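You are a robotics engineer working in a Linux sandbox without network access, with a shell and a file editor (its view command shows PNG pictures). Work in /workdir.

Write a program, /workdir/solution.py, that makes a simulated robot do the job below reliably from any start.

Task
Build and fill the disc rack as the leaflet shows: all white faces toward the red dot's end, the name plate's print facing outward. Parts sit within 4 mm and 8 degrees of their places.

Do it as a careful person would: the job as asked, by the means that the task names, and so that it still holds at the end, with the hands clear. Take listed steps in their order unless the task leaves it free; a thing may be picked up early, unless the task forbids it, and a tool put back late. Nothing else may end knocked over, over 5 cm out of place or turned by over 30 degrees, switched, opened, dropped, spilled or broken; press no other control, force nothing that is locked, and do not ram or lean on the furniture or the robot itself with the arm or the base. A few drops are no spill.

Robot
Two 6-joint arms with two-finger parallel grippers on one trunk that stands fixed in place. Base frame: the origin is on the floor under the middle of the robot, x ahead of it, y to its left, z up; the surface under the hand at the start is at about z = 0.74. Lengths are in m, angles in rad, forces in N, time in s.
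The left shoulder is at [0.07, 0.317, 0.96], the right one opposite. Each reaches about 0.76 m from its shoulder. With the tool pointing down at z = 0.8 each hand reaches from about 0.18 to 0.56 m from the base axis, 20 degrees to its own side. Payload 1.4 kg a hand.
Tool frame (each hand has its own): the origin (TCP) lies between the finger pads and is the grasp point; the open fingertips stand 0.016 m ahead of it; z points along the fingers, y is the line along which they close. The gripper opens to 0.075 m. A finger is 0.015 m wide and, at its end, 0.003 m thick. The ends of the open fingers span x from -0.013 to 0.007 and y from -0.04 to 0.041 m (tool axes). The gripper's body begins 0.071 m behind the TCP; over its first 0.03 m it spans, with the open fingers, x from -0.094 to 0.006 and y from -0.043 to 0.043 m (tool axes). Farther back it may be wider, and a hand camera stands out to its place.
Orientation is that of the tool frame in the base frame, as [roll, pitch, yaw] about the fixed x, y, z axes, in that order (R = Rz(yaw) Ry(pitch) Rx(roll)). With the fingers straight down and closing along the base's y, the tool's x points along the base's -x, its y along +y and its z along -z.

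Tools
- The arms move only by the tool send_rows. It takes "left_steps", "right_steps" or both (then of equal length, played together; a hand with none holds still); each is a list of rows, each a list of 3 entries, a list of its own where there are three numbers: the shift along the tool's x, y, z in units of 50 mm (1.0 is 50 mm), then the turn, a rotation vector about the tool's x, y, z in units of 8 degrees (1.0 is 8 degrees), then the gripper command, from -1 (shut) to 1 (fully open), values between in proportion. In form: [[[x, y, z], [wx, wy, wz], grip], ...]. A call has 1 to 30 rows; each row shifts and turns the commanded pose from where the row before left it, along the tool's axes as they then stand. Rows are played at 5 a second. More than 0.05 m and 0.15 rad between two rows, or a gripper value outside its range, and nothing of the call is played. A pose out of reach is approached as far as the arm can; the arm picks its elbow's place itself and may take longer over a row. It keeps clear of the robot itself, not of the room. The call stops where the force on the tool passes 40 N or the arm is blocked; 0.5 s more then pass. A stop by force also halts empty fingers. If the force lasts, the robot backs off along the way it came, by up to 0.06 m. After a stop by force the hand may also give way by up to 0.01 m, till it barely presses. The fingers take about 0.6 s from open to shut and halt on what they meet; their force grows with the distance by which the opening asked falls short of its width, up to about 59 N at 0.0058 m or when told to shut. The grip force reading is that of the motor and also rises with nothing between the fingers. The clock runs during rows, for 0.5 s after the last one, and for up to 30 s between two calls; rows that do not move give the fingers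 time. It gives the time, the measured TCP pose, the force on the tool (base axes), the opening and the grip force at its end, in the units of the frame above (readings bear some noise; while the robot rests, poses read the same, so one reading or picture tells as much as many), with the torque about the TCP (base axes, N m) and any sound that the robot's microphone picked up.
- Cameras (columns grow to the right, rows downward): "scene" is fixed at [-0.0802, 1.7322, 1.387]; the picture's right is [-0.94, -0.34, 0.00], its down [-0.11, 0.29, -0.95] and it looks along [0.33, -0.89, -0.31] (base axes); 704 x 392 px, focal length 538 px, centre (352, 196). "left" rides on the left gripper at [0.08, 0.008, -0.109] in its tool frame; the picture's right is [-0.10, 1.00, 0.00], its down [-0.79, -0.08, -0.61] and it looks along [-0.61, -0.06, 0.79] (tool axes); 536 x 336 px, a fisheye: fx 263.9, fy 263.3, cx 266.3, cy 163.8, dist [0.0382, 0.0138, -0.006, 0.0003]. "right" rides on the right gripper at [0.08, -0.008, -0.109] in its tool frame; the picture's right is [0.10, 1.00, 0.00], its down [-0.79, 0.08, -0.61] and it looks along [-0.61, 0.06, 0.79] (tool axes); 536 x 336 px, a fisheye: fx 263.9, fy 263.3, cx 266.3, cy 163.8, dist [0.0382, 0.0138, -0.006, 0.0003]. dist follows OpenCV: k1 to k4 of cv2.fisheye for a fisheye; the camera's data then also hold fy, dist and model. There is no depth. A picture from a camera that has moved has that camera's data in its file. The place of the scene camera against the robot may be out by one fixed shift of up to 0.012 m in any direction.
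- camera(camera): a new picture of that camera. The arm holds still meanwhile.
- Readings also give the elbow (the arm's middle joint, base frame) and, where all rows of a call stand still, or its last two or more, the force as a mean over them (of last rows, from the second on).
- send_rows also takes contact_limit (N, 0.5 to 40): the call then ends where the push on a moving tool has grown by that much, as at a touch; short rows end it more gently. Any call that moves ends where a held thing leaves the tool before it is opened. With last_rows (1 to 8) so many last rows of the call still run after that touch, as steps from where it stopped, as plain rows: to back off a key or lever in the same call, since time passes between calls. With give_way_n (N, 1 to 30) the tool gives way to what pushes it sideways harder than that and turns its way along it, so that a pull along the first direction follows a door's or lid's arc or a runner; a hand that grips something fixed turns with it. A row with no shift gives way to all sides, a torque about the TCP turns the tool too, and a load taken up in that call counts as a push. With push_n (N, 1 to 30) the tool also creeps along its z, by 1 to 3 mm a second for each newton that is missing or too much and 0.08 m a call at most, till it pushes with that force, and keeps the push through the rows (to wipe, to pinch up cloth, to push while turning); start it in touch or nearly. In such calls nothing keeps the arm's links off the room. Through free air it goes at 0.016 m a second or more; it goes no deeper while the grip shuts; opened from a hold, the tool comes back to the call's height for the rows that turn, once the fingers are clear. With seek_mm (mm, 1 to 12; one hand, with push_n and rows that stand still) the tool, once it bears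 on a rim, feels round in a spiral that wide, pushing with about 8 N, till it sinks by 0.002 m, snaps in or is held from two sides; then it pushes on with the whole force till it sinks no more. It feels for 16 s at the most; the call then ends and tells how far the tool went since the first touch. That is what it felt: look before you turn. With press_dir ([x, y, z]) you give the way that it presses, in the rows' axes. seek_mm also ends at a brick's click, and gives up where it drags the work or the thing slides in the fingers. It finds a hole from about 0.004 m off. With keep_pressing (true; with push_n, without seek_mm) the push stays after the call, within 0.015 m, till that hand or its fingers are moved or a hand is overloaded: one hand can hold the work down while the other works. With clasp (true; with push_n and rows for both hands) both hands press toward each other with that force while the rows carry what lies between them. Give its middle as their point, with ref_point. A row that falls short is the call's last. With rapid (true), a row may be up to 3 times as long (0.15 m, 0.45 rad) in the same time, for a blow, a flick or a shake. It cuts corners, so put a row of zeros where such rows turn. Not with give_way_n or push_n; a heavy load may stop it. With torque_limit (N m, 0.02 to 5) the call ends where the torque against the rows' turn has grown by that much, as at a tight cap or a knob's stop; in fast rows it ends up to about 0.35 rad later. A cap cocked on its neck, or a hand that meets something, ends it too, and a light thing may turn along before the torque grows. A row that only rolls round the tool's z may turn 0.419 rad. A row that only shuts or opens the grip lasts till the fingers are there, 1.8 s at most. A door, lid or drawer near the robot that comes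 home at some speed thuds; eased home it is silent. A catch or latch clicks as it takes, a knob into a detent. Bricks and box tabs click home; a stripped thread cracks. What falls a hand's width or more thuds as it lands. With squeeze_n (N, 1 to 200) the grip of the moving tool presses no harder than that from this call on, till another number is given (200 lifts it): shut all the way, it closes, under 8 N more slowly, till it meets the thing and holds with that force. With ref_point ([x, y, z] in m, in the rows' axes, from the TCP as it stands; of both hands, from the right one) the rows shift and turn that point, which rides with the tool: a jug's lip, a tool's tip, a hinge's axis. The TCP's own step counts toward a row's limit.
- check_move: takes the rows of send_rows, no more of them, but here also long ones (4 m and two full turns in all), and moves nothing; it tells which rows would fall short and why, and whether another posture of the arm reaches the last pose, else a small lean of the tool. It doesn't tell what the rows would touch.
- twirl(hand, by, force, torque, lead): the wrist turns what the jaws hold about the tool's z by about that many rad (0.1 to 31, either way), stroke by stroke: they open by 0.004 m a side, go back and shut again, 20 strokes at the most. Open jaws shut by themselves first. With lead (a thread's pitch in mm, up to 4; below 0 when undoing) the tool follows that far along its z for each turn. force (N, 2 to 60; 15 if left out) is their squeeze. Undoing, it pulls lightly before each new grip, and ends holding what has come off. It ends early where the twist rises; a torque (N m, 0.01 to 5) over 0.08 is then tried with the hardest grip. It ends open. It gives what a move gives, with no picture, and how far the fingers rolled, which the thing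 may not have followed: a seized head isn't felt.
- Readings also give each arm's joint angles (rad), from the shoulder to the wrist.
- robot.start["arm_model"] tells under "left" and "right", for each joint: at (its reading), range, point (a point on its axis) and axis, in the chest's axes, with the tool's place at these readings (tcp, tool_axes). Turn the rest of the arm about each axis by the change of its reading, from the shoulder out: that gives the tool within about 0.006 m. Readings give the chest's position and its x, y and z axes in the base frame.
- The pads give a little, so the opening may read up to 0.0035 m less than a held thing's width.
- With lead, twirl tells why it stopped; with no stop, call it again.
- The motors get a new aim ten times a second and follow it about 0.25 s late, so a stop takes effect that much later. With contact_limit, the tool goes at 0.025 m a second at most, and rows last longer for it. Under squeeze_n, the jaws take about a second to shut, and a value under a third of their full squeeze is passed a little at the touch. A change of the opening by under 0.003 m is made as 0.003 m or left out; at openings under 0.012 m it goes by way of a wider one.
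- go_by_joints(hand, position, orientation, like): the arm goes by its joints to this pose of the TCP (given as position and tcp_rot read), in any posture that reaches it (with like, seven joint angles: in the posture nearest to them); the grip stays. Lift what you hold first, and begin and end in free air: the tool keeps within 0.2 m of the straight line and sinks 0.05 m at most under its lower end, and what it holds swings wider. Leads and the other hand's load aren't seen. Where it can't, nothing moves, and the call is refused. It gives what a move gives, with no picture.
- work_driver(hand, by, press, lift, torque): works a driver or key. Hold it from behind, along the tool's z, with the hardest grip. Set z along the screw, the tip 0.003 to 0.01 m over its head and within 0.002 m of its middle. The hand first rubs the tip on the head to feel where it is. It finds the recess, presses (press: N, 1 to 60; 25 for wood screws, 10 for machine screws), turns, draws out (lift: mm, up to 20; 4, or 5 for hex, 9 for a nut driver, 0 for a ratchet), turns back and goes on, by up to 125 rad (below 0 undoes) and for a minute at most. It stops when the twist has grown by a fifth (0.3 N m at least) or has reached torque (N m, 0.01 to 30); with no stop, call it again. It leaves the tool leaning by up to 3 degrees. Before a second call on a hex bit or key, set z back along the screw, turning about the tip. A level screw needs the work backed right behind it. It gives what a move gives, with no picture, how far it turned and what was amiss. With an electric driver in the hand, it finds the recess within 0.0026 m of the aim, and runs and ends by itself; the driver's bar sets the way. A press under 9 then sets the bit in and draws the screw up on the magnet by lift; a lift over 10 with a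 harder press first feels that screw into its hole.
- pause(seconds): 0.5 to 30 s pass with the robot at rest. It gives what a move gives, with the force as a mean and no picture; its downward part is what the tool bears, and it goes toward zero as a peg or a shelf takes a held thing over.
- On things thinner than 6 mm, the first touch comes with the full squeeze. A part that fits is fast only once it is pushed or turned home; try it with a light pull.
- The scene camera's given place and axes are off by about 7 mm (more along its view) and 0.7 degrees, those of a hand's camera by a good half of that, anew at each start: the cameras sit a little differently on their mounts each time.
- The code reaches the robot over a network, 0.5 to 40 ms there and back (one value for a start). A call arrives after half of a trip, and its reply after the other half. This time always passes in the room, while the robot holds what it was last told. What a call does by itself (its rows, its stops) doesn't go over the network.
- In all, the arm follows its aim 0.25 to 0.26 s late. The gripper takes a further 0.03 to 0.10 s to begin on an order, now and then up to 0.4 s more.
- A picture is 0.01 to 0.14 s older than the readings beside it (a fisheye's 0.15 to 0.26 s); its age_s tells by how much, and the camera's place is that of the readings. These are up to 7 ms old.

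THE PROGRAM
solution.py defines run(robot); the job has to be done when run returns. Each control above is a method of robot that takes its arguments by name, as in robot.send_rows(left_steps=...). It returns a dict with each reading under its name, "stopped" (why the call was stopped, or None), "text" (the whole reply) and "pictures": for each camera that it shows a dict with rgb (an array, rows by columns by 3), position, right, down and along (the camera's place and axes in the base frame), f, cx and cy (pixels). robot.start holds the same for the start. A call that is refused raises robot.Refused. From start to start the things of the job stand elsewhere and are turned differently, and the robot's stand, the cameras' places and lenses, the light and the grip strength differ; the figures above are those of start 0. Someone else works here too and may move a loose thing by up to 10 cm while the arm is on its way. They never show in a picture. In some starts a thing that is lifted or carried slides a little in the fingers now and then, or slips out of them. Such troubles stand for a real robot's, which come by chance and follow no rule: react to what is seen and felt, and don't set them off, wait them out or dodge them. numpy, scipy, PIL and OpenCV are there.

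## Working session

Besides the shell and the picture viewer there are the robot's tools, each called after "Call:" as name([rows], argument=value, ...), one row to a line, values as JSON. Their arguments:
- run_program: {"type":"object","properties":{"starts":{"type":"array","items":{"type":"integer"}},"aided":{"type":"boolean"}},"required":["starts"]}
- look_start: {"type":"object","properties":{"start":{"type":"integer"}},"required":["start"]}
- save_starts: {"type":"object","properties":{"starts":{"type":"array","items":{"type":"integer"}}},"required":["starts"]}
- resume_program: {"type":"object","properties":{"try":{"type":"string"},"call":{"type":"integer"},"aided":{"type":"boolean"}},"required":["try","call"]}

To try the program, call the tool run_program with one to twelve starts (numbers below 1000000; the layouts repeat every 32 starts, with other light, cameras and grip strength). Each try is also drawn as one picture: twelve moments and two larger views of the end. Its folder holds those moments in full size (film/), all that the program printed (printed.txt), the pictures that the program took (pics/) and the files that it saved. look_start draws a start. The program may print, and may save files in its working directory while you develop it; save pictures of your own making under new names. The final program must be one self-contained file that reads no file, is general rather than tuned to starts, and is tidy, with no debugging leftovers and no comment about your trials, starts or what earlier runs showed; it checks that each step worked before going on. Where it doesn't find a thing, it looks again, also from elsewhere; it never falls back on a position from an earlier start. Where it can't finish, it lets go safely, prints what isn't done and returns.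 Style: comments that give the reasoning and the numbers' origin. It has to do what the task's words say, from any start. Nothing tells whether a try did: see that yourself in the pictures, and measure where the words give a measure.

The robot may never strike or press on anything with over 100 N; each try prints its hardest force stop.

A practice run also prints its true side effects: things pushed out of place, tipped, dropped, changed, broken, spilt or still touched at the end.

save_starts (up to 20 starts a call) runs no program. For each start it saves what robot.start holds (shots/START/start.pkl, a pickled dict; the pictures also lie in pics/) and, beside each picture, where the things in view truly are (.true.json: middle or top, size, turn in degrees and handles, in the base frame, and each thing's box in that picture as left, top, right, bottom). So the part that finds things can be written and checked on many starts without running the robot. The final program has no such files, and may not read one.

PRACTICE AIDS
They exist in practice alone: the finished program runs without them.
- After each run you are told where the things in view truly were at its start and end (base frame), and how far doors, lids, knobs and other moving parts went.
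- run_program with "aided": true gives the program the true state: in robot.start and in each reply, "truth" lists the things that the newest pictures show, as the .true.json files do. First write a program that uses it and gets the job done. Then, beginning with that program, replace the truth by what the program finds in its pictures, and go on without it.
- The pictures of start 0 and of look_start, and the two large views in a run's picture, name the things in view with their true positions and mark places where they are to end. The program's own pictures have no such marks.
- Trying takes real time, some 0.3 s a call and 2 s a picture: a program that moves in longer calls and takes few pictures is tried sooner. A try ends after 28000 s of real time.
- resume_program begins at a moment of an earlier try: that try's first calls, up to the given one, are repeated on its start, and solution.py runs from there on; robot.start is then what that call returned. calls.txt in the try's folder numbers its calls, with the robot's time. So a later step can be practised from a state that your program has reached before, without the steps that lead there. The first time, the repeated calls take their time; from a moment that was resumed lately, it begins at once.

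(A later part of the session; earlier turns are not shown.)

```bash
cd /workdir && cat src/20_shapes.py src/30_belief.py src/90_dev.py
```

```text
# ---------------------------------------------------------------------------------------------
# Shapes. All figures of this section are millimetres. An edge is a run of samples, each a row
# of: its point, the stretch of edge that it stands for, and the direction toward the brighter
# side (zero where that depends on the light).
# ---------------------------------------------------------------------------------------------

class Solid:
    """A convex piece of a thing: it hides what is behind it, and the hands keep off it."""

    def __init__(self, corners):
        self.corners = np.array(corners, float) * MM
        self.extent = np.ptp(self.corners, axis=0).max()
        self.planes = np.unique(ConvexHull(self.corners).equations.round(6), axis=0)

    def heights(self, points):
        """How far the points lie outside each face."""
        return points @ self.planes[:, :3].T + self.planes[:, 3]

    def hides(self, points, eye, grown):
        near, far = self.heights(points) - grown, self.heights(eye) - grown
        drop = near - far + 1e-12
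        enters = np.where(drop > 0, near / drop, 0).max(1, initial=0)
        leaves = np.where(drop < 0, near / drop, 1).min(1, initial=1)
        return enters < leaves


def box(xs, ys, zs):
    return Solid(list(product(xs, ys, zs)))


def span(middle, width):
    return middle - width / 2, middle + width / 2


def curve(points, bright=0.0):
    points = np.asarray(points, float) * MM
    middles = (points[1:] + points[:-1]) / 2
    return np.hstack([middles, np.diff(points, axis=0), np.broadcast_to(bright, middles.shape)])


def line(start, end, bright=0.0):
    """Samples about 4 mm apart; the blurred last millimetre at each corner is left out."""
    start, way = np.array(start, float), np.subtract(end, start)
    inset = min(0.2, 1 / length(way))
    shares = np.linspace(inset, 1 - inset, 4 + int(length(way) / 5))
    return curve(start + shares[:, None] * way, bright)


def rectangle(xs, ys, z, dark=0):
    """A level outline; dark = 1 where its inside is always the darker side."""
    return np.vstack([line((xs[0], y, z), (xs[1], y, z), Y * s * dark) for s, y in zip((-1, 1), ys)]
                     + [line((x, ys[0], z), (x, ys[1], z), X * s * dark) for s, x in zip((-1, 1), xs)])


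def box_edges(xs, ys, zs):
    return np.vstack([rectangle(xs, ys, z) for z in zs]
                     + [line((x, y, zs[0]), (x, y, zs[1])) for x, y in product(xs, ys)])


def spokes(count):
    angles = np.linspace(0, 2 * np.pi, count + 1)
    return np.c_[np.cos(angles), np.sin(angles), 0 * angles]


def circle(centre, radius, dark=0, count=16):
    return curve(centre + radius * spokes(count), dark * (spokes(count)[1:] + spokes(count)[:-1]) / 2)


def silhouette(rim, facing, eye):
    """Of a rim that is dark inside, the part that stands against the background; facing is 1 for
    a top rim and -1 for a bottom one. Where two faces of one dull colour meet, nothing shows."""
    toward = eye - rim[:, :3]
    return rim[((toward * rim[:, 6:]).sum(1) > 0) != (toward[:, 2] * facing > 0)]


def patch(xs, ys):
    """Points that fill a rectangle, for the plan views by which lost things are found."""
    return np.array(list(product(np.arange(xs[0], xs[1] + 0.1, 2), np.arange(ys[0], ys[1] + 0.1, 2))))


def surround(half_x, half_y):
    points = patch(span(0, 2 * half_x + 32), span(0, 2 * half_y + 32))
    return points[(abs(points) > [half_x + 4, half_y + 4]).any(1)]


class Shape:
    """solids and outline describe a thing; the rest tells how to find it. Seen from above at the
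    given height, it shows its tint at the points inside and not at those outside. Of the places
    with this likeness, so many rivals are kept, this far apart. yaws are the turns worth trying,
    and stances the poses that look alike from above."""
    solids = []
    likeness, rivals, apart = 0.4, 2, 40
    sight = 1000  # from how far away it can be told from other things
    deck = 0  # the height of a flat top on which a dropped part can come to lie
    grown = -0.2  # solids are taken a hair smaller when hiding, or they'd hide their own edges

    def edges(self, eye):
        return self.outline

    @cached_property
    def points(self):
        """Points all over the thing, about 2 cm apart, which stand for it when room is sought."""
        points = np.vstack([(solid.corners[:, None] * share + solid.corners * (1 - share)).reshape(-1, 3)
                            for solid in self.solids
                            for share in np.linspace(0, 0.5, max(3, int(solid.extent / 0.035)))])
        return points[np.unique((points / (2.5 * MM)).round(), axis=0, return_index=True)[1]]

    def gaps(self, points):
        """How far the points are from the thing, up to 4 cm; below 0 inside it."""
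        gaps = np.full(points.shape[:-1], 0.04)
        for solid in self.solids:
            near = ((points > solid.corners.min(0) - 0.04) & (points < solid.corners.max(0) + 0.04)).all(-1)
            gaps[near] = np.minimum(gaps[near], solid.heights(points[near]).max(1))
        return gaps


class Plinth(Shape):
    """The red dot is at -x, the slot for the name plate at -y, which is outward."""
    solids = [box(span(0, 279.2), span(0, 109.2), (0, 27.4))] + [
        box(span(x, 6), span(18, 6), (27, 42)) for x in (-104, 104)]
    outline = np.vstack([box_edges(span(0, 279.2), span(0, 109.2), (0.4, 27.4)),
                         rectangle(span(0, 82), span(-42, 5), 28, dark=1),
                         circle((-123, -36, 28), 8.2)])
    tint, height, yaws = "red", 22, range(0, 180, 6)
    inside, outside = patch(span(0, 272), span(0, 104)), surround(140, 55)
    stances = [turn(Z * 0), turn(Z * np.pi)]
    deck = 28


PITCH = 19.5  # of the rail's pockets, and so of the gaps between the dividers
POCKETS = PITCH * np.arange(-3, 4)
GAPS = PITCH * np.arange(-3.5, 4)


def pocket_edges(x):
    """A pocket is 9 by 31 mm; the ribs beside it are hollowed to cradle a disc."""
    ys = np.linspace(-13.5, 13.5, 9)
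    zs = 41.5 - np.sqrt(22.5 ** 2 - ys ** 2)
    return np.vstack([curve(np.c_[0 * ys + x + s * 4.5, ys, zs], X * s) for s in (-1, 1)]
                     + [line((x - 4.5, s * 15.5, 24), (x + 4.5, s * 15.5, 24), Y * s) for s in (-1, 1)])


class Rail(Shape):
    solids = ([box(span(0, 235.5), span(s * 17.6, 4.2), (0, 23.7)) for s in (-1, 1)]
              + [box(span(s * 96, 43.5), span(0, 39.5), (0, 23.7)) for s in (-1, 1)]
              + [box(span(s * 79, 8.6), span(0, 30), (23, 47.6)) for s in (-1, 1)])
    outline = np.vstack([box_edges(span(0, 235.5), span(0, 39.5), (0.2, 23.7))]
                        + [box_edges(span(s * 79, 8.6), span(0, 30), (22, 47.6)) for s in (-1, 1)]
                        + [circle((s * 104, 0, 24), 4.7, dark=1, count=10) for s in (-1, 1)]
                        + [pocket_edges(x) for x in POCKETS])
    solids.append(box(span(0, 148), span(0, 31), (0, 18.5)))  # the ribs, taken as one
    tint, height, yaws = "shade", 20, range(0, 180, 4)
    inside = np.vstack([patch(span(x, 4), span(0, 24)) for x in POCKETS])
    outside = np.vstack([patch(span(x, 4), span(0, 24)) for x in GAPS[1:-1]])
    stances = [shift()]
    likeness, rivals, apart = 0.25, 4, 15


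DIVIDER_HOMES = [(x, y, 27) for y in (-52.5, 13.5) for x in (-54, -18, 18, 54)][:7]
PLATE_HOME = (0, 67.5, 21)


class Holder(Shape):
    """The dark block in which the dividers and the name plate stand at first."""
    solids = [box(span(0, 160), span(0, 165), (0, 16))]
    tint, height, yaws = "slate", 14, range(0, 90, 6)
    inside, outside = patch(span(0, 156), span(0, 156)), surround(82, 82)
    stances = [turn(Z * quarter * np.pi / 2) for quarter in range(4)]
    deck = 16
    pockets = ([rectangle(span(x, 10.3), span(y, 32.5), 16, dark=1) for x, y, _ in DIVIDER_HOMES]
               + [rectangle(span(0, 82.4), span(PLATE_HOME[1], 6.4), 16, dark=1)])

    def edges(self, eye):
        return np.vstack([silhouette(rectangle(span(0, 160), span(0, 165), z, dark=1), facing, eye)
                          for z, facing in ((0, -1), (16, 1))] + self.pockets)


def lying(size):
    """The poses of a flat part, thin along its x, that lies on either face."""
    return [shift(z=size[0] / 2) @ turn(Y * side * np.pi / 2) for side in (-1, 1)]


class Slab(Shape):
    """A divider or the name plate: origin in the middle, x through its thickness, z up as it is
    to stand. Bevels make it look smaller than it is."""
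    tint, yaws = "edge", range(0, 180, 10)
    likeness, rivals, apart, sight = 0.15, 10, 15, 450

    def __init__(self, size, bevel):
        self.size = np.array(size) * MM
        self.solids = [box(*(span(0, s - bevel) for s in size))]
        # Seen edge-on in the hand, only the short edges tell its height, so they are repeated.
        edges = box_edges(*(span(0, s - bevel) for s in size))
        self.outline = np.repeat(edges, np.where(edges[:, 3], round(24 / size[0]), 1), axis=0)
        self.height, self.stances = size[0], lying(self.size)[:1]
        self.inside, *beside = (rectangle(span(0, size[2] + more), span(0, size[1] + more), 0)[:, :2] / MM
                                for more in (0, 24, -12))
        self.outside = np.vstack(beside)


class Plate(Slab):
    """The print is on the face toward +x. It fills a band 60 mm long and 10 mm high."""
    ink, blank = (patch(span(0, 60), zs) for zs in ((-4, 2), (10, 12)))

    def __init__(self):
        super().__init__((4, 80, 30), bevel=0.3)
        self.stances = [turn(Z * yaw) @ stance for yaw in (0, np.pi) for stance in lying(self.size)]


class Disc(Shape):
    """Origin in the middle; the half toward +x is white, the other one black."""
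    size = np.array([10, 44, 44]) * MM
    solids = [Solid(np.vstack([np.roll(21.8 * spokes(36) + Z * z, 1, 1) for z in (-4.8, 4.8)]))]
    tint, height, yaws = "grey", 7, [0]
    inside = np.vstack([r * spokes(2 * r)[:, :2] for r in range(3, 20, 2)])
    outside = np.vstack([r * spokes(2 * r)[:, :2] for r in range(28, 37, 2)])
    stances = lying(size)
    rivals, sight = 12, 500

    def edges(self, eye):
        """Worked out with the disc's axis as z, and then turned round to x. Where half of the
        flank looks narrower than 1.5 pixels, its seam and its far rim merge into one edge."""
        def flank_wider(rim, pixels):
            toward = eye - rim[:, :3]
            return (toward * rim[:, 6:]).sum(1) * 5 * MM * FOCUS > pixels * length(toward) * abs(toward[:, 2])

        eye = np.roll(eye, -1)
        rims = []
        for facing in (-1, 1):
            rim = silhouette(circle(Z * 4.8 * facing, 21.9, dark=1, count=36), facing, eye)
            rims.append(rim if eye[2] * facing > 0 else rim[flank_wider(rim, 1.5)])
        rims[1][:, 6:] = 0  # the white half may look lighter or darker than what is behind it
        seam = circle(0 * Z, 22.05, dark=1, count=36)
        seam = seam[flank_wider(seam, 0)]
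        seam[:, 6:] = flank_wider(seam, 1.5)[:, None] * Z
        spread = np.arccos(min(1, 22 * MM / length(eye[:2])))
        flanks = [turn(Z * (bearing(eye) + side * spread))[:3, 0] * 22 for side in (-1, 1)]
        # Seen edge-on, only these two short lines tell the disc's height, so they count twice.
        edges = np.vstack(rims + [seam] + [line(flank - 5 * Z, flank + 5 * Z) for flank in flanks] * 2)
        return np.roll(edges.reshape(-1, 3, 3), 1, 2).reshape(-1, 9)


class FullRack(Shape):
    """The room that the rail with its discs will take up, in the plinth's frame."""
    solids = [box(span(0, 170), span(18, 44), (0, 91)), box(span(0, 236), span(18, 40), (0, 52))]


class Shelf(Shape):
    """The robot's own beam and the arms' feet on it, in the base frame, with the 12 mm by which
    the robot keeps its hands off them (as check_move tells). Those 12 mm hide nothing."""
    solids = [box((-82, 172), (-462, 462), (813, 907))] + [
        box((0, 180), span(y, 130), (880, 925)) for y in (-300, 300)]
    grown = -12


class Hand(Shape):
    """The gripper in the tool frame. BACK and HEEL trace a finger's outline as its own camera
    sees it (y counts from the pad); fitting them tells how the camera sits on its mount."""
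    BACK = np.array([(6.8, 3.57, 10.1), (6.7, 4.84, 3.5), (6.55, 6.08, -2.65), (6.45, 7.35, -10.2),
                     (6.4, 9.88, -17.2), (6.4, 13.98, -26.65), (6.55, 17.3, -35.2),
                     (6.8, 20.4, -42.9), (7.2, 22.8, -50), (7.5, 23.7, -54.4), (7.9, 24.1, -58.6)])
    HEEL = np.array([(0.8, 0.57, 17.1), (-3, -0.32, 13.9), (-7.9, -0.24, 9.6), (-15.5, -0.06, 2.5),
                     (-24.5, 0.53, -6.7), (-33, 1.1, -16.3), (-41, 1.5, -26.3)])
    SECTIONS = [((-2, 7), 3, 16), ((-28, 7), 7.4, -10), ((-72, 8), 24, -55)]  # x, thickness, z
    CASING = [box((-94, 6), (-45, 45), (-105, -62)), box((-85, 0), (-40, 40), (-200, -105))]
    CAMERA = Solid([(80 + 0.61 * back + 0.79 * up, y, -109 - 0.79 * back + 0.61 * up)
                    for back, up, y in product((4, 35), (-20, 20), (-30, 30))])
    grown = 1.5  # edges this near to the black fingers would be taken for the fingers' own

    def __init__(self, opening):
        self.half = opening / MM / 2
        self.fingers = [Solid([(x, side * (self.half + y), z) for xs, thick, z in pair
                               for x in xs for y in (0, thick)])
                        for pair in zip(self.SECTIONS, self.SECTIONS[1:]) for side in (-1, 1)]
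        self.solids = self.fingers + self.CASING + [self.CAMERA]

    def edges(self, eye):
        runs = []
        for side in (-1, 1):
            end = np.array([(8.2, 0.3, 12.1), (8.2, 2.2, 12.1)])
            for trace, bright in ((self.BACK, Y * side), (self.HEEL, -Y * side), (end, Z)):
                trace = (trace + Y * self.half) * (1, side, 1)
                runs += [line(a, b, bright) for a, b in zip(trace, trace[1:])]
        return np.vstack(runs)


# ---------------------------------------------------------------------------------------------
# What is believed: the places of all things and the errors of the arms, with one covariance
# ---------------------------------------------------------------------------------------------

def doubt(shifts, turns):
    """Standard deviations of a pose along and about its own axes, from mm and degrees."""
    return np.r_[np.ones(3) * shifts * MM, np.ones(3) * turns * DEG]


# The bench ahead of the robot, in cells that are small enough for a disc to cover several.
CELL = 0.02
BENCH = np.dstack([*np.mgrid[:40, -40:40] * CELL, np.full((40, 80), TABLE)])


class Belief:
    """Its members are bodies and arms. Each owns some slots of the covariance, and has a state
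    and a method that corrects this state by a step in those slots."""

    def __init__(self):
        self.members = []
        self.covariance = np.zeros((0, 0))
        self.bare = np.zeros(BENCH.shape[:2], bool)  # where plain wood was seen last

    def enrol(self, member, deviations):
        member.belief = self
        member.slots = len(self.covariance) + np.arange(len(deviations))
        self.covariance = block_diag(self.covariance, np.diag(np.square(deviations)))
        self.members.append(member)

    def loosen(self, slots, deviations, kept=1.0):
        """Keep this share of the slots' old errors, and add new ones."""
        self.covariance[:, slots] *= kept
        self.covariance.T[:, slots] *= kept
        self.covariance[slots, slots] += np.square(deviations)

    def save(self):
        return [member.state for member in self.members], self.covariance.copy()

    def restore(self, saved, step=None):
        self.covariance = saved[1].copy()
        for member, state in zip(self.members, saved[0]):
            member.state = state
            if step is not None and state is not None:
                member.correct(step[member.slots])

    def bodies(self):
        return [m for m in self.members if isinstance(m, Body) and m.known()]

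    def gaps(self, points, ignore):
        """How far each point is from the nearest known thing, up to 4 cm."""
        return np.min([body.shape.gaps(apply(inverse(body.world()), points))
                       for body in self.bodies() if body not in ignore], 0)

    def unhidden(self, points, eye, ignore=()):
        """Which points no known thing hides from the eye."""
        shown = np.ones(len(points), bool)
        for body in self.bodies():
            into = inverse(body.world())
            local, local_eye = apply(into, points), apply(into, eye)
            for solid in body.shape.solids * (body not in ignore):
                if solid.heights(local_eye).max() > 8 * MM:  # else it is the camera's own housing
                    shown[shown] = ~solid.hides(local[shown], local_eye, body.shape.grown * MM)
        return shown


class Body:
    """A rigid thing. Its state is its pose in its parent (an arm, a body, or None for the room),
    or None while it is lost. Its sockets are the places (a parent and a pose) in which it may sit."""

    def __init__(self, belief, name, shape):
        self.name, self.shape = name, shape
        self.parent = self.state = self.last_seen = None
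        self.sockets, self.fallen = [], False
        belief.enrol(self, np.zeros(6))

    def put(self, parent, state, deviations=0.0):
        self.parent, self.state = parent, state
        self.belief.loosen(self.slots, deviations, kept=0.0)

    def lose(self):
        self.last_seen = self.world()
        self.put(None, None)

    def loosen(self, deviations):
        self.belief.loosen(self.slots, deviations)

    def may_have_slid(self, shift_mm, turn_degrees):
        """Add doubt in the ways in which a thing on the bench can move. A disc has no turn."""
        up = abs(self.world()[2, :3])
        self.loosen(doubt(shift_mm * (1 - up), turn_degrees * up * (not isinstance(self.shape, Disc))))

    def correct(self, step):
        self.state = self.state @ shift(*step[:3]) @ turn(step[3:])

    def known(self):
        return self.state is not None and (not isinstance(self.parent, Body) or self.parent.known())

    def world(self):
        return self.state if self.parent is None else self.parent.world() @ self.state

    def twists(self):
        """How each slot of the belief moves the body: speed at the base's origin, then spin."""
        frame = self.world()
        axes = frame[:3, :3]
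        twists = self.parent.twists() if self.parent else np.zeros((6, len(self.belief.covariance)))
        twists[:, self.slots] = np.block([[axes, np.cross(frame[:3, 3], axes.T).T], [0 * axes, axes]])
        return twists

    def root(self):
        """The thing on the bench in which the body sits, or the body itself."""
        return self.parent.root() if isinstance(self.parent, Body) else self

    def family(self):
        """The body with all that sits in it."""
        return [self] + [member for child in self.belief.bodies() if child.parent is self
                         for member in child.family()]




# ---- development hooks
import sys, os, time, pickle, traceback
sys.path.insert(0, '/workdir/dev')
import dbg
_S = SimpleNamespace(turn_of=turn_of, DEG=DEG)
_G = SimpleNamespace(n=0, view=None, t=0.0, calls=0, log=None, fits=[])
def NOTE(*a):
    f = lambda x: (dbg.brief(_S, x) if x.shape == (4, 4) else x.round(2)) if isinstance(x, np.ndarray) else round(float(x), 2) if isinstance(x, float) else x
    if _G.log: print(f'{_G.t:.0f}s c{_G.calls} p{_G.n}', *map(f, a), ' '.join(_G.fits), file=_G.log, flush=True)
    _G.fits = []
def _flush():
    if _G.view is not None:
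        cv2.imwrite(f'ov/{_G.n:03d}.jpg', dbg.overlay(_G.view, text=f'{_G.n} {_G.t:.0f}s'), [1, 85]); _G.view = None
_init = Job.__init__
def _i(self, robot):
    _G.job = self; _init(self, robot); self.belief.job = self
Job.__init__ = _i
_view, _send, _fit, _run = Arm.view, Arm.send, View.fit, run
def _v(self, picture=None, **k):
    _flush(); v = _view(self, picture, **k); _G.n += 1; _G.calls += picture is None; _G.view = v
    pickle.dump((self, v.picture), open(f'ov/{_G.n:03d}.pkl', 'wb')); return v
def _s(self, rows, **k):
    _flush(); r = _send(self, rows, **k); _G.t = r['time_s']; _G.calls += (len(rows) + 29) // 30
    print(f'{_G.t:.1f} c{_G.calls}', self.name, len(rows), k, dbg.brief(_S, self.reading)[:3], (self.joints / DEG).round(1), self.force, round(self.opening * 1e3, 1), file=_G.moves, flush=True)
    if r['stopped']: NOTE('STOPPED', r['stopped'])
    return r
def _f(self, bodies, *a, **k):
    r = _fit(self, bodies, *a, **k); _G.fits.append(f'{bodies[0].name[:3]}:{r:.2f}'); return r
Arm.__getstate__ = lambda s: {k: v for k, v in s.__dict__.items() if k != 'robot'}
def run(robot):
    import types
    m = types.ModuleType('sol'); m.__dict__.update(globals()); sys.modules['sol'] = m
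    for c in list(globals().values()):
        if isinstance(c, type) and c.__module__ == Setback.__module__ and c is not Setback: c.__module__ = 'sol'
    Arm.view, Arm.send, View.fit = _v, _s, _f
    os.makedirs('ov', exist_ok=True); _G.log = open('log.txt', 'w'); _G.moves = open('moves.txt', 'w'); t = time.time()
    try: _run(robot)
    except Exception: NOTE(traceback.format_exc()); print(traceback.format_exc().splitlines()[-1])
    _flush(); print(f'robot {_G.t:.0f}s, real {time.time() - t:.0f}s, cpu {time.process_time():.0f}s, {_G.n} pictures')
```

```bash
cd /workdir && cat src/40_vision.py; ls; ls exp dev; ls -d tries/* 2>/dev/null | tail -20
```

```text
# ---------------------------------------------------------------------------------------------
# Seeing
# ---------------------------------------------------------------------------------------------

# From log red, green and blue to brightness and two colour contrasts. Red against green gets the
# most weight: it parts the plinth from the pale wood and hardly changes in a shadow.
CONTRASTS = np.float32([[0.35, 2.5, 0], [0.45, -2.5, 0.8], [0.2, 0, -0.8]])
FAINT, CLEAR = 0.03, 0.12  # log contrast a pixel: wood grain stays below the first
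GAMMA = 2.2


def edge_strength(slopes, one_way):
    return np.where(one_way, np.maximum(slopes[..., 0], 0), length(slopes))


class View:
    """One picture of a hand camera."""

    def __init__(self, camera, picture):
        self.camera, self.belief, self.picture = camera, camera.belief, picture
        self.rgb = np.float32(picture["rgb"])
        self.size = np.array(self.rgb.shape[1::-1])
        # The lens blurs light, not pixel values, so an edge is at its true place only in
        # linear light. The rough search can do with a softer picture.
        self.light = cv2.GaussianBlur((self.rgb / 255) ** GAMMA, (0, 0), 0.6)
        soft = np.log(cv2.GaussianBlur(self.rgb, (0, 0), 1.1) + 12) @ CONTRASTS
        self.slopes = [cv2.Sobel(soft, -1, 1, 0) / 8, cv2.Sobel(soft, -1, 0, 1) / 8]
        for slope in self.slopes:
            slope[[0, -1]] = slope[:, [0, -1]] = 0

    def pixels(self, points):
        """OpenCV's fisheye model. The given centre counts from the corner of the first pixel."""
        lens = self.picture
        local = apply(inverse(self.camera.world()), points)
        aside = length(local[..., :2])[..., None] + 1e-12
        angle = np.arctan2(aside, local[..., 2:])
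        bent = angle * np.polyval([*lens["dist"][::-1], 1], np.minimum(angle, 1.6) ** 2)
        return (local[..., :2] * bent / aside * (lens["f"], lens["fy"])
                + (lens["cx"] - 0.5, lens["cy"] - 0.5))

    def frames(self, points):
        """Which points are inside the picture, whose corners are black."""
        offsets = abs(self.pixels(points) - self.size / 2)
        return (offsets < self.size / 2 - 5).all(-1) & (length(offsets) < 0.53 * self.size[0])

    def shows(self, points, within=np.inf):
        """Which points are inside the picture, not hidden, and no farther away than this."""
        eye = self.camera.world()[:3, 3]
        shown = self.frames(points) & (length(points - eye) < within)
        shown[shown] = self.belief.unhidden(points[shown], eye)
        return shown

    def overlooks(self, body):
        """Whether the body is so plainly in view that a failed fit means it is gone."""
        points = apply(body.world(), body.shape.points[::10])
        eye = self.camera.world()[:3, 3]
        shown = self.frames(points) & (length(points - eye) < 0.45)
        return (shown & self.belief.unhidden(points, eye, body.family())).mean() > 0.8

    def colours(self, points):
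        pixels = np.float32(self.pixels(points))
        return cv2.remap(self.rgb, pixels[..., 0], pixels[..., 1], cv2.INTER_LINEAR)

    def samples(self, bodies):
        """The edge samples that ought to show, and how the belief's slots move their pixels."""
        eye = self.camera.world()[:3, 3]
        rows, owners = [], []
        for index, body in enumerate(bodies):
            frame = body.world()
            edges = body.shape.edges(apply(inverse(frame), eye)).reshape(-1, 3, 3) @ frame[:3, :3].T
            edges[:, 0] += frame[:3, 3]
            rows.append(edges)
            owners += [index] * len(edges)
        rows = np.vstack(rows)
        shown = (self.frames if isinstance(bodies[0].shape, Hand) else self.shows)(rows[:, 0])
        points, stretch, bright = rows[shown].transpose(1, 0, 2)
        owners = np.array(owners)[shown]
        pixels = self.pixels(points)
        lens = np.stack([self.pixels(points + 1e-5 * axis) - pixels for axis in (X, Y, Z)], 2) / 1e-5
        along = np.einsum("nij,nj->ni", lens, stretch)
        normals = along[:, ::-1] * (-1, 1) / (length(along)[:, None] + 1e-9)
        normals[np.einsum("ni,nij,nj->n", normals, lens, bright) < 0] *= -1
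        twists = np.array([body.twists() for body in bodies]) - self.camera.twists()
        motion = np.concatenate([lens, np.cross(points[:, None], lens)], 2) @ twists[owners]
        # Samples nearer together than 4 pixels tell the same thing twice.
        return SimpleNamespace(pixels=pixels, normals=normals, one_way=bright.any(1), motion=motion,
                               weights=np.minimum(length(along) / 4, 1), owners=owners)

    def nearest_edges(self, samples, reach):
        """For each sample: how far along its normal the likeliest edge is, and how clear (0 to 1)."""
        steps = np.arange(-reach - 1, reach + 1.1, 0.5)
        points = samples.pixels[:, None] + steps[:, None] * samples.normals[:, None]
        aside = (samples.normals[:, ::-1] * (-1, 1))[:, None]
        light = sum(cv2.remap(self.light, np.float32(points + k * aside), None, cv2.INTER_CUBIC,
                              borderMode=cv2.BORDER_REPLICATE) for k in (-1, 0, 1)) / 3
        slopes = (light[:, 2:] - light[:, :-2]) / (light.mean(1, keepdims=True) + 0.01)
        strength = edge_strength(slopes @ CONTRASTS / GAMMA, samples.one_way[:, None])
        before, here, after = strength[:, :-2], strength[:, 1:-1], strength[:, 2:]
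        peaks = here * ((here >= before) & (here > after) & (here > FAINT))
        offsets = steps[2:-2] + 0.25 * (before - after) / np.minimum(before - 2 * here + after, -1e-9)
        best = np.arange(len(peaks)), (peaks * np.exp(-(steps[2:-2] / reach) ** 2)).argmax(1)
        return np.where(peaks[best] > 0, offsets[best], reach), np.minimum(peaks[best] / CLEAR, 1)

    def support(self, bodies):
        """The share of the bodies' edges that the picture has within a pixel of their place."""
        samples = self.samples(bodies)
        if samples.weights.sum() < 5:
            return 0.0
        offsets, clarity = self.nearest_edges(samples, 2)
        return np.average((abs(offsets) < 1) * clarity, weights=samples.weights)

    def rough_step(self, samples, root, reach):
        """Try many plausible changes of the belief (in standard deviations: columns of root) and
        give the one that lays the samples best on edges. The three changes that move the pixels
        most are scanned in a grid up to reach pixels; the best hits are then varied in all six."""
        picked = slice(None, None, 1 + len(samples.pixels) // 300)
        pixels, normals, weights = samples.pixels[picked], samples.normals[picked], samples.weights[picked]
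        motion = (samples.motion[picked] @ root).reshape(2 * len(pixels), -1)
        squares, modes = np.linalg.eigh(motion.T @ motion / len(pixels))
        sizes, modes = np.sqrt(abs(squares[::-1][:6])) + 1e-6, modes.T[::-1][:6]

        def best_of(trials):
            moved = pixels + (trials @ (motion @ modes.T).T).reshape(len(trials), -1, 2)
            columns, rows = np.clip(moved.round().astype(int), 0, self.size - 1).transpose(2, 0, 1)
            slopes = sum(self.slopes[k][rows, columns] * np.float32(normals[:, k, None]) for k in (0, 1))
            hits = np.minimum(edge_strength(slopes, samples.one_way[picked]) / CLEAR, 1)
            merit = hits @ weights / weights.sum() - 0.004 * (trials ** 2).sum(1)
            return trials[np.argsort(-merit)[:25]]

        counts = (np.minimum(3.2 * sizes[:3], (reach, reach, reach / 2)) / 2).astype(int)
        grid = np.array(list(product(*(range(-n, n + 1) for n in counts), [0], [0], [0])))
        best = best_of(2 * grid / sizes)
        chance = np.random.default_rng(0)
        for spread in (2.0, 1.2, 0.7):
            noise = chance.normal(size=(30, *best.shape)) * np.minimum(spread / sizes, 0.7)
            best = best_of(np.vstack([best, *(best + noise)]))
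        return best[0] @ modes

    def fit(self, bodies, need=0.5, reach=30):
        """Correct the belief so that the bodies' edges lie on those of the picture (an iterated
        Kalman update). Gives their support; if that is under need, nothing changes and it gives 0."""
        saved = self.belief.save()
        values, vectors = np.linalg.eigh(self.belief.covariance)
        root = (vectors * np.sqrt(abs(values)))[:, values > 1e-14]
        step = None
        for radius in (None, 4, 3, 2, 2):
            samples = self.samples(bodies)
            if samples.weights.sum() < 5:
                self.belief.restore(saved)
                return 0.0
            if radius is None:
                step = self.rough_step(samples, root, reach)
            else:
                offsets, clarity = self.nearest_edges(samples, radius)
                effect = np.einsum("ni,nij->nj", samples.normals, samples.motion) @ root
                wanted = offsets + effect @ step
                # An edge is found to half a pixel. The models' own errors don't average out,
                # so a picture counts as 100 samples at most.
                trust = clarity * samples.weights * min(1, 100 / samples.weights.sum()) / 0.5 ** 2
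                for _ in range(4):
                    weights = trust / (1 + ((wanted - effect @ step) / (0.3 * radius)) ** 2)
                    information = np.eye(len(step)) + effect.T @ (effect * weights[:, None])
                    step = np.linalg.solve(information, effect.T @ (weights * wanted))
            self.belief.restore(saved, root @ step)
        support = self.support(bodies)
        if support < need:
            self.belief.restore(saved)
            return 0.0
        self.belief.covariance = root @ np.linalg.solve(information, root.T)
        return support

    def chart(self):
        """Note where the bench is bare, so that nothing is put down on a thing or past its edge."""
        shown = self.shows(BENCH, within=0.55)
        tint = tints(self.colours(BENCH), shown)
        self.belief.bare[shown] = np.maximum(tint["grey"], tint["red"])[shown] < 0.5

    def sightings(self, shape):
        """Level poses where a plan view of the picture has the shape's pattern, best first."""
        cell, cells = 2.5 * MM, 400
        corner = self.camera.world()[:2, 3] - cell * cells / 2
        plan = np.dstack([*(np.mgrid[:cells, :cells] * cell + corner[:, None, None]),
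                          np.full((cells, cells), TABLE)])
        for body in self.belief.bodies():
            if body.shape.deck:
                plan[body.shape.gaps(apply(inverse(body.world()), plan)) < 1 * MM, 2] += body.shape.deck * MM
        tops = plan + Z * shape.height * MM
        shown = self.shows(tops, shape.sight * MM)
        tint = np.float32((tints(self.colours(tops), shown)[shape.tint] - 0.5) * shown)
        merits = []
        for yaw in shape.yaws:
            half = int(length(shape.outside).max() * MM / cell) + 8
            pattern = np.zeros((2 * half + 1, 2 * half + 1), np.float32)
            for points, sign in ((shape.inside, 1), (shape.outside, -1)):
                spots = (points @ turn(Z * yaw * DEG)[:2, :2].T * MM / cell).round().astype(int)
                np.add.at(pattern, tuple(spots.T + half), sign / len(points))
            merits.append(cv2.filter2D(tint, -1, pattern, borderType=cv2.BORDER_CONSTANT))
        merit, yaws = np.max(merits, 0), np.argmax(merits, 0)
        found = []
        while len(found) < shape.rivals and merit.max() > shape.likeness:
            spot = np.unravel_index(merit.argmax(), merit.shape)
            found.append(shift(*plan[spot]) @ turn(Z * shape.yaws[yaws[spot]] * DEG))
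            merit[length(plan - plan[spot]) < shape.apart * MM] = 0
        return found

    def tone(self, body, points_mm, rank=0.5):
        """The median log colour (or another quantile) of a body at those of these points that
        show; NaN if none does."""
        points = apply(body.world(), np.array(points_mm) * MM)
        points = points[self.shows(points)]
        if not len(points):
            return np.full(3, np.nan)
        return np.log(np.quantile(self.colours(points[None])[0], rank, axis=0) + 8)

    def ink(self, plate):
        """How much darker than its margin the band of print is, on the face that the camera sees
        (NaN at a grazing angle), and whether that is the face believed to bear the print."""
        toward = unit(apply(inverse(plate.world()), self.camera.world()[:3, 3]))[0]
        ink, blank = (self.tone(plate, np.insert(band, 0, 2 * np.sign(toward), 1), rank=0.25)[0]
                      for band in (Plate.ink, Plate.blank))
        return blank - ink if abs(toward) > 0.2 else np.nan, toward > 0

    def confirms(self, body):
        """A thing can't be where another one is. And edges hardly tell which way round the
        plinth, a disc or the name plate lies, but colours do."""
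        frame = body.world()
        if body.parent is None and self.belief.gaps(frame[None, :3, 3], body.family())[0] < 0:
            return False
        if isinstance(body.shape, Plinth):
            red, green, _ = (self.tone(body, 3 * spokes(8) + (-123, -36, 28))
                             - self.tone(body, 13 * spokes(8) + (-123, -36, 28)))
            return red - green > 0.3
        if isinstance(body.shape, Disc) and body.parent is None:
            # Both faces are bluer than wood. Half a circle could be the end of a round bar.
            up, ring = np.sign(frame[2, 0]), np.roll(spokes(16), 1, 1)
            contrast = self.tone(body, 12 * ring + 5 * up * X) - self.tone(body, 38 * ring)
            return ((contrast.mean() + 0.15) * up > 0 and contrast[2] > contrast[0]
                    and self.frames(apply(frame, 22 * MM * ring)).all())
        if isinstance(body.shape, Plate):
            # A plate that falls tips over its long edge, so its ends keep their sides.
            ink, printed = self.ink(body)
            same_ends = body.last_seen is None or frame[:3, 1] @ body.last_seen[:3, 1] > 0
            return same_ends and not (ink < 0.12 if printed else ink > 0.12)
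        return True

    def recognise(self, body, places, sockets=()):
        """Fit the body at each of these places, in every stance, and in each of these sockets.
        Keep the best fit if most edges agree with it; at a wrong place up to half of them do."""
        before = self.belief.save()
        best, outcome = 0.0, (None, before)
        for parent, state in [(None, place @ stance) for place in places
                              for stance in body.shape.stances] + list(sockets):
            if parent:
                body.put(parent, state, doubt(0.4, 1))
            else:
                body.put(None, state, doubt(3, 4) * body.fallen)  # it may have landed on something
                body.may_have_slid(40, 10)
            support = self.fit(body.family(), need=0.6, reach=12)
            if support > best and self.confirms(body):
                best, outcome = support, (parent, self.belief.save())
            self.belief.restore(before)
        body.parent = outcome[0]
        self.belief.restore(outcome[1])
        return best


def tints(colours, shown):
    """How far (0 to 1) each cell of a plan view has each tint. Colours are taken against the
    bench's, which is the commonest warm one, so the light and the camera's cast drop out."""
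    logs = np.log(colours + 8)
    wood = shown & (logs[..., 0] - logs[..., 2] > 0.25)
    logs = logs - (np.median(logs[wood], 0) if wood.any() else 0)
    bright = logs.mean(2)

    def ramp(values, low, high):
        return np.clip((values - low) / (high - low), 0, 1)

    grey = np.maximum(ramp(logs[..., 2] - logs[..., 0], 0.12, 0.32), ramp(-bright, 1.1, 1.5))
    return {"red": ramp(logs[..., 0] - logs[..., 1], 0.1, 0.25),
            "grey": grey,
            "slate": grey * ramp(-bright, 0.1, 0.4),
            "shade": ramp(cv2.blur(bright, (9, 9)) - bright, -0.4, 0.4),
            "edge": ramp(length(np.dstack(np.gradient(logs @ CONTRASTS, axis=(0, 1)))), FAINT, CLEAR)}


__pycache__
build.sh
dev
exp
pics
runs
shots
solution.py
src
src_016
src_018
start0
summ.py
up.py
v
dev:
__pycache__
base.py
bel.py
cov.py
d1.py
dbg.py
discs.pkl
dry.py
dry2.sh
f1.py
f2.pkl
f2.py
g1.pkl
g1.py
g2.py
g3.py
g3_16.pkl
g3_17.pkl
g3_2.pkl
g3_21.pkl
g4.py
g4_16.pkl
g4_17.pkl
g4_2.pkl
g4_21.pkl
g5.py
g6.py
g7.py
g8.py
held.py
kd.py
l1.py
lay.py
lay2.py
lg.sh
mont.py
ov.py
r1.py
raw.py
reach.py
seq.py
stat.py
sub.py
t1.py
t2.py
t3.py
t4.py
t5.py
t6.py
vis0.py

exp:
drag.py
f2.py
f3.py
fplot.py
fric.py
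stall.py
```

```bash
cd /workdir && ls runs | tail -30; cat exp/drag.py; cat exp/stall.py; cat dev/lg.sh; grep -nE "DRAG|dragged|SETBACK|RELAY" runs/021_start84/log.txt | cut -c1-220 | head -40; sed -n 575,600p runs/021_start84/calls.txt | cut -c1-200
```

```text
016_start48
016_start5
017_start13
017_start20
018_start11
018_start12
018_start32
018_start36
018_start38
018_start39
018_start40
018_start41
018_start45
018_start49
018_start51
018_start52
019_start49
020_start49
021_start50
021_start67
021_start68
021_start70
021_start71
021_start72
021_start73
021_start74
021_start75
021_start77
021_start81
021_start84

def _run(robot):
    job = Job(robot)
    job.right.travel(hand_at((0.3, -0.35, 0.95)))
    job.survey()
    arm, body = job.left, job.plinth
    for depth, x in ((6, 0), (12, 0), (18, 0)):
        p = apply(body.world(), (x * MM, -20 * MM, 28 * MM))
        way = p - arm.base; yaw = np.arctan2(way[1], way[0])
        tool = hand_at(p + Z * 5 * MM, yaw, 22 * DEG)
        arm.asked_opening = 0.02
        job.aim(arm, body, inverse(body.world()) @ shift(z=0.03) @ tool, 8 * MM)
        job.aim(arm, body, inverse(body.world()) @ tool, 3 * MM)
        b0 = body.world()
        t = shift(z=-(5 + depth) * MM) @ arm.world()
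        arm.move(t, shift(*-turn(Z * yaw)[:3, 0] * 0.05) @ t, stride=0.006, rest=2)
        NOTE("drag", depth, arm.force)
        arm.rise(0.05)
        job.sight(arm, body)
        print(depth, dbg.brief(_S, inverse(b0) @ body.world()))
    arm.travel(hand_at((0.35, 0.32, 0.92)))
    arm = job.right
    job.spot_discs()
    body = max((d for d in job.discs if d.known()), key=lambda d: length(d.world()[:3, 3] - arm.base) * (length((d.world()[:3, 3] - arm.base)[:2]) < 0.66))
    for depth in (3, 6):
        p = body.world()[:3, 3] + Z * 5 * MM
        way = p - arm.base; yaw = np.arctan2(way[1], way[0])
        tool = hand_at(p + Z * 5 * MM, yaw, 42 * DEG)
        arm.asked_opening = 0.015
        place = inverse(body.world()) @ tool
        job.aim(arm, body, inverse(body.world()) @ shift(z=0.03) @ tool, 8 * MM)
        job.aim(arm, body, place, 3 * MM)
        b0 = body.world()
        t = shift(z=-(5 + depth) * MM) @ arm.world()
        arm.move(t, shift(*-turn(Z * yaw)[:3, 0] * 0.03) @ t, stride=0.006, rest=2)
        NOTE("drag", depth, arm.force)
        arm.view()
        arm.rise(0.04)
        v = arm.view(); body.may_have_slid(30, 0); print(v.fit([body], reach=60), (body.world() - b0)[:3, 3])

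def _run(robot):
    job = Job(robot)
    for a in job.arms: job.park(a)
    rng = np.random.default_rng(0); out = []
    while len(out) < 700:
        arm = job.arms[rng.integers(2)]
        tip = np.array([rng.uniform(.15, .3), rng.uniform(-.1, .55) * arm.side, rng.choice([.741, .741, .78, .86])])
        tool = hand_at(tip, rng.uniform(-np.pi, np.pi), rng.uniform(-20, 45) * DEG)
        if arm.slack(tool) < 0.05: continue
        c = arm.clearance([shift(z=0)@tool], 0.064)[0]
        pts = apply(tool, Hand(0.064).points)
        if Shelf().gaps(pts).min() < -0.01 or Shelf().gaps(pts).min() > 0.0399 and rng.random() < .8: continue
        js = np.linspace(arm.joints, joints_for(arm.base, tool), 4)
        P = [chain(arm.base, j)[-1] for j in js]
        rows = [[list(w[:3, 3] / 0.05), list(turn_of(w) / (8 * DEG)), 0.7] for w in (inverse(a) @ b for a, b in zip(P, P[1:]))]
        out.append((arm.name, tool, robot.check_move(**{arm.name + "_steps": rows})["text"]))
    pickle.dump(out, open("chk.pkl", "wb"))
#!/bin/bash
# lg.sh run pattern width
for d in /workdir/runs/$1*; do echo "== $(basename $d)"; grep -E "$2" $d/log.txt | sed 's/  */ /g; s/\[ /[/g' | cut -c1-${3:-130}; done
209:719s c583 p194 DRAG disc no. 8 [ 0.73 -0.09] 
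212:734s c590 p196 dragged [-0.05  0.02  0.  ] [ 7.6  2.5 -2.7] [ 0.3 -0.   1.4  0.7 -0.  -0.8] 
214:740s c594 p197 DRAG disc no. 8 [ 0.73 -0.09] 
217:752s c600 p199 dragged [-0.05  0.02  0.  ] [ 8.9  2.7 -2.4] [-1.7  1.4  2.2 -0.7 -0.3  0.3] 
219:758s c604 p200 DRAG disc no. 8 [ 0.73 -0.08] 
222:769s c610 p202 dragged [-0.05  0.02  0.  ] [ 8.3  2.6 -3.7] [-0.8 -0.5  1.8  0.3  0.  -1. ] 
224:776s c614 p203 DRAG disc no. 8 [ 0.73 -0.08] 
227:787s c620 p205 dragged [-0.05  0.02  0.  ] [10.3  5.2 -3.5] [ 0.7 -0.3  1.4  0.4 -0.2 -0.7] 
229:793s c624 p206 DRAG disc no. 8 [ 0.73 -0.08] 
232:805s c630 p208 dragged [-0.05  0.02  0.  ] [ 9.5  2.  -2.7] [-0.3 -1.   2.4  0.6 -0.  -0.9] 
234:811s c634 p209 DRAG disc no. 8 [ 0.73 -0.08] 
237:822s c640 p211 dragged [-0.05  0.02  0.  ] [10.1  4.2 -4.2] [ 0.7  0.   2.1  0.7 -0.2 -1. ] 
239:828s c644 p212 DRAG disc no. 8 [ 0.74 -0.08] 
242:839s c650 p214 dragged [-0.05  0.02  0.  ] [ 7.9  2.6 -3.1] [ 0.1  0.1  2.2  0.6  0.1 -0.7] 
244:846s c654 p215 DRAG disc no. 8 [ 0.73 -0.08] 
247:857s c660 p217 dragged [-0.05  0.02  0.  ] [ 5.4  2.6 -2. ] [ 0.2  0.6  2.1  0.2 -0.1 -0.7] 
249:863s c664 p218 DRAG disc no. 8 [ 0.74 -0.08] 
252:874s c670 p220 dragged [-0.05  0.02  0.  ] [ 2.8  0.2 -2.2] [ 0.8  0.5  2.3  0.2  0.3 -1. ] 
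254:881s c674 p221 DRAG disc no. 8 [ 0.73 -0.08] 
257:892s c680 p223 dragged [-0.05  0.02  0.  ] [ 7.4  3.5 -2.7] [ 0.3  0.   2.8  0.4  0.  -0.5] 
259:898s c684 p224 DRAG disc no. 8 [ 0.74 -0.08] 
262:910s c690 p226 dragged [-0.05  0.02  0.  ] [ 8.6  3.7 -2.6] [-0.9  0.5  2.   0.6  0.1 -0.4] 
264:916s c694 p227 DRAG disc no. 8 [ 0.74 -0.08] 
267:927s c700 p229 dragged [-0.05  0.02  0.  ] [ 9.   3.  -3.9] [ 0.9  0.1  2.2  0.5 -0.  -0.7] 
575 710.3 s camera
576 713.0 s send_rows
577 713.0 s camera
578 715.3 s send_rows
579 715.3 s camera
580 716.7 s send_rows
581 718.0 s send_rows
582 718.8 s send_rows
583 718.8 s camera
584 723.1 s send_rows
585 728.0 s send_rows
586 729.0 s send_rows
587 729.0 s camera
588 730.5 s send_rows
589 730.5 s camera
590 733.9 s send_rows
591 735.2 s send_rows
592 739.3 s send_rows
593 740.2 s send_rows
594 740.2 s camera
595 746.0 s send_rows
596 746.9 s send_rows
597 746.9 s camera
598 748.4 s send_rows
599 748.4 s camera
600 751.8 s send_rows
```

```bash
cd /workdir && for r in 72 68 67 73; do echo == $r; grep -E "DRAG|dragged|SETBACK|RELAY" runs/021_start$r/log.txt | cut -c1-200 | head -14; done; cat dev/ov.py
```

```text
== 72
116s c56 p17 SETBACK the rail has slipped out of the fingers 
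810s c632 p206 DRAG disc no. 7 [ 0.74 -0.23] 
825s c639 p208 dragged [-0.05  0.02  0.  ] [ 8.1  0.9 -3. ] [ 0.  -1.6  2.5  0.2 -0.2 -0.7] 
831s c643 p209 DRAG disc no. 7 [ 0.75 -0.24] 
842s c649 p211 dragged [-0.05  0.02  0.  ] [ 8.5  1.8 -3. ] [-0.  -1.1  2.7  0.4 -0.2 -1. ] 
849s c653 p212 DRAG disc no. 7 [ 0.75 -0.24] 
860s c659 p214 dragged [-0.05  0.02  0.  ] [ 9.7 -1.6 -3.6] [-0.3 -0.2  1.2 -0.6  0.2  0.1] 
866s c663 p215 DRAG disc no. 7 [ 0.75 -0.23] 
878s c669 p217 dragged [-0.05  0.02  0.  ] [ 8.5  0.9 -2.3] [ 0.9 -1.7  3.8  1.3  0.1 -0.3] 
884s c673 p218 DRAG disc no. 7 [ 0.75 -0.23] 
896s c679 p220 dragged [-0.05  0.02  0.  ] [ 7.1  0.5 -3.1] [-0.6 -1.2  3.4  0.4 -0.1 -0.4] 
902s c683 p221 DRAG disc no. 7 [ 0.76 -0.23] 
913s c689 p223 dragged [-0.05  0.02  0.  ] [10.   1.  -4.3] [-0.5 -1.1  2.7  0.5 -0.2 -0.7] 
920s c693 p224 DRAG disc no. 7 [ 0.76 -0.23] 
== 68
661s c518 p171 DRAG disc no. 8 [0.7  0.02] 
672s c524 p173 dragged [-0.05  0.    0.  ] [ 7.5 -2.2 -2.7] [ 1.   1.4  2.   0.   0.2 -0.2] 
679s c528 p174 DRAG disc no. 8 [0.7  0.01] 
690s c534 p176 dragged [-0.05  0.    0.  ] [ 7.9 -2.5 -3.8] [0.1 1.2 1.8 0.3 0.2 0. ] 
696s c538 p177 DRAG disc no. 8 [0.7  0.01] 
708s c544 p179 dragged [-0.05  0.    0.  ] [ 7.3 -4.  -2.3] [ 2.4 -0.3  1.4 -0.7 -0.3  0.4] 
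714s c548 p180 DRAG disc no. 8 [0.7  0.01] 
725s c554 p182 dragged [-0.05  0.    0.  ] [ 9.  -4.  -3.7] [-0.9 -0.2  1.9  0.5  0.1 -0.2] 
732s c558 p183 DRAG disc no. 8 [0.71 0.01] 
743s c564 p185 dragged [-0.05  0.    0.  ] [ 8.6 -2.8 -4.5] [-0.7  0.5  1.8  0.2  0.4  0.1] 
749s c568 p186 DRAG disc no. 8 [0.7  0.01] 
760s c574 p188 dragged [-0.05  0.    0.  ] [ 7.1 -3.5 -2.8] [ 0.1 -0.7  2.6  0.3  0.2  0.2] 
767s c578 p189 DRAG disc no. 8 [0.71 0.01] 
778s c584 p191 dragged [-0.05  0.    0.  ] [ 8.4 -3.6 -5. ] [-1.   0.1  2.5  0.2  0.2  0.4] 
== 67
175s c134 p47 RELAY divider no. 4 left 0.14 
717s c575 p188 DRAG disc no. 8 [0.71 0.  ] 
728s c581 p190 dragged [-0.05  0.    0.  ] [ 7.7 -2.7 -4.1] [ 0.2  1.7  2.6 -0.1  0.  -0.1] 
734s c585 p191 DRAG disc no. 8 [0.7 0. ] 
745s c591 p193 dragged [-0.05  0.    0.  ] [ 8.7 -3.5 -3.7] [-1.4  1.2  2.1 -0.1  0.3 -0.1] 
752s c595 p194 DRAG disc no. 8 [ 0.7 -0. ] 
767s c602 p196 dragged [-0.05  0.    0.  ] [ 7.9  1.1 -4.3] [ 0.   0.2  2.5 -0.2  0.1  0.2] 
778s c607 p197 DRAG disc no. 8 [0.71 0.  ] 
789s c613 p199 dragged [-0.05  0.    0.  ] [ 7.4 -2.1 -3.7] [-0.9  0.5  2.6  0.5  0.  -0.3] 
796s c617 p200 DRAG disc no. 8 [ 0.71 -0.  ] 
811s c624 p202 dragged [-0.05  0.    0.  ] [ 6.6  1.9 -3.9] [ 0.6 -0.2  1.3 -0.3  0.4 -0.3] 
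817s c628 p203 DRAG disc no. 8 [0.7 0. ] 
833s c635 p205 dragged [-0.05  0.    0.  ] [ 8.4 -2.7 -3.9] [-1.5  0.6  1.7  0.4  0.1 -0.1] 
840s c639 p206 DRAG disc no. 8 [ 0.71 -0.  ] 
== 73
49s c23 p8 RELAY rail left 2.48 
406s c365 p130 DRAG disc no. 7 [ 0.18 -0.04] 
418s c371 p132 dragged [0.02 0.05 0.  ] [-4.   2.4  5.1] [ -3.7 -10.8  -0.3   2.6  -1.1  -1. ] 
428s c376 p133 DRAG disc no. 7 [0.19 0.  ] 
441s c382 p135 dragged [0.05 0.02 0.  ] [-5.  -4.8  5.1] [ 0.9 11.3 -1.5 -2.3  0.6  1.8] 
479s c409 p142 SETBACK the fingers shut to 0 mm at the disc no. 7 
from dbg import *
# ov.py run scale cols [box=x0,y0,x1,y1] numbers...
a=sys.argv[1:]; d=sorted(glob.glob(f'/workdir/runs/*{a[0]}'))[-1]; b=(0,0,536,336)
if a[3].startswith('box='): b=tuple(map(int,a.pop(3)[4:].split(',')))
mont([cv2.imread(f'{d}/ov/{int(n):03d}.jpg')[2*b[1]:2*b[3],2*b[0]:2*b[2]] for n in a[3:]],int(a[2]),s=float(a[1]))
```

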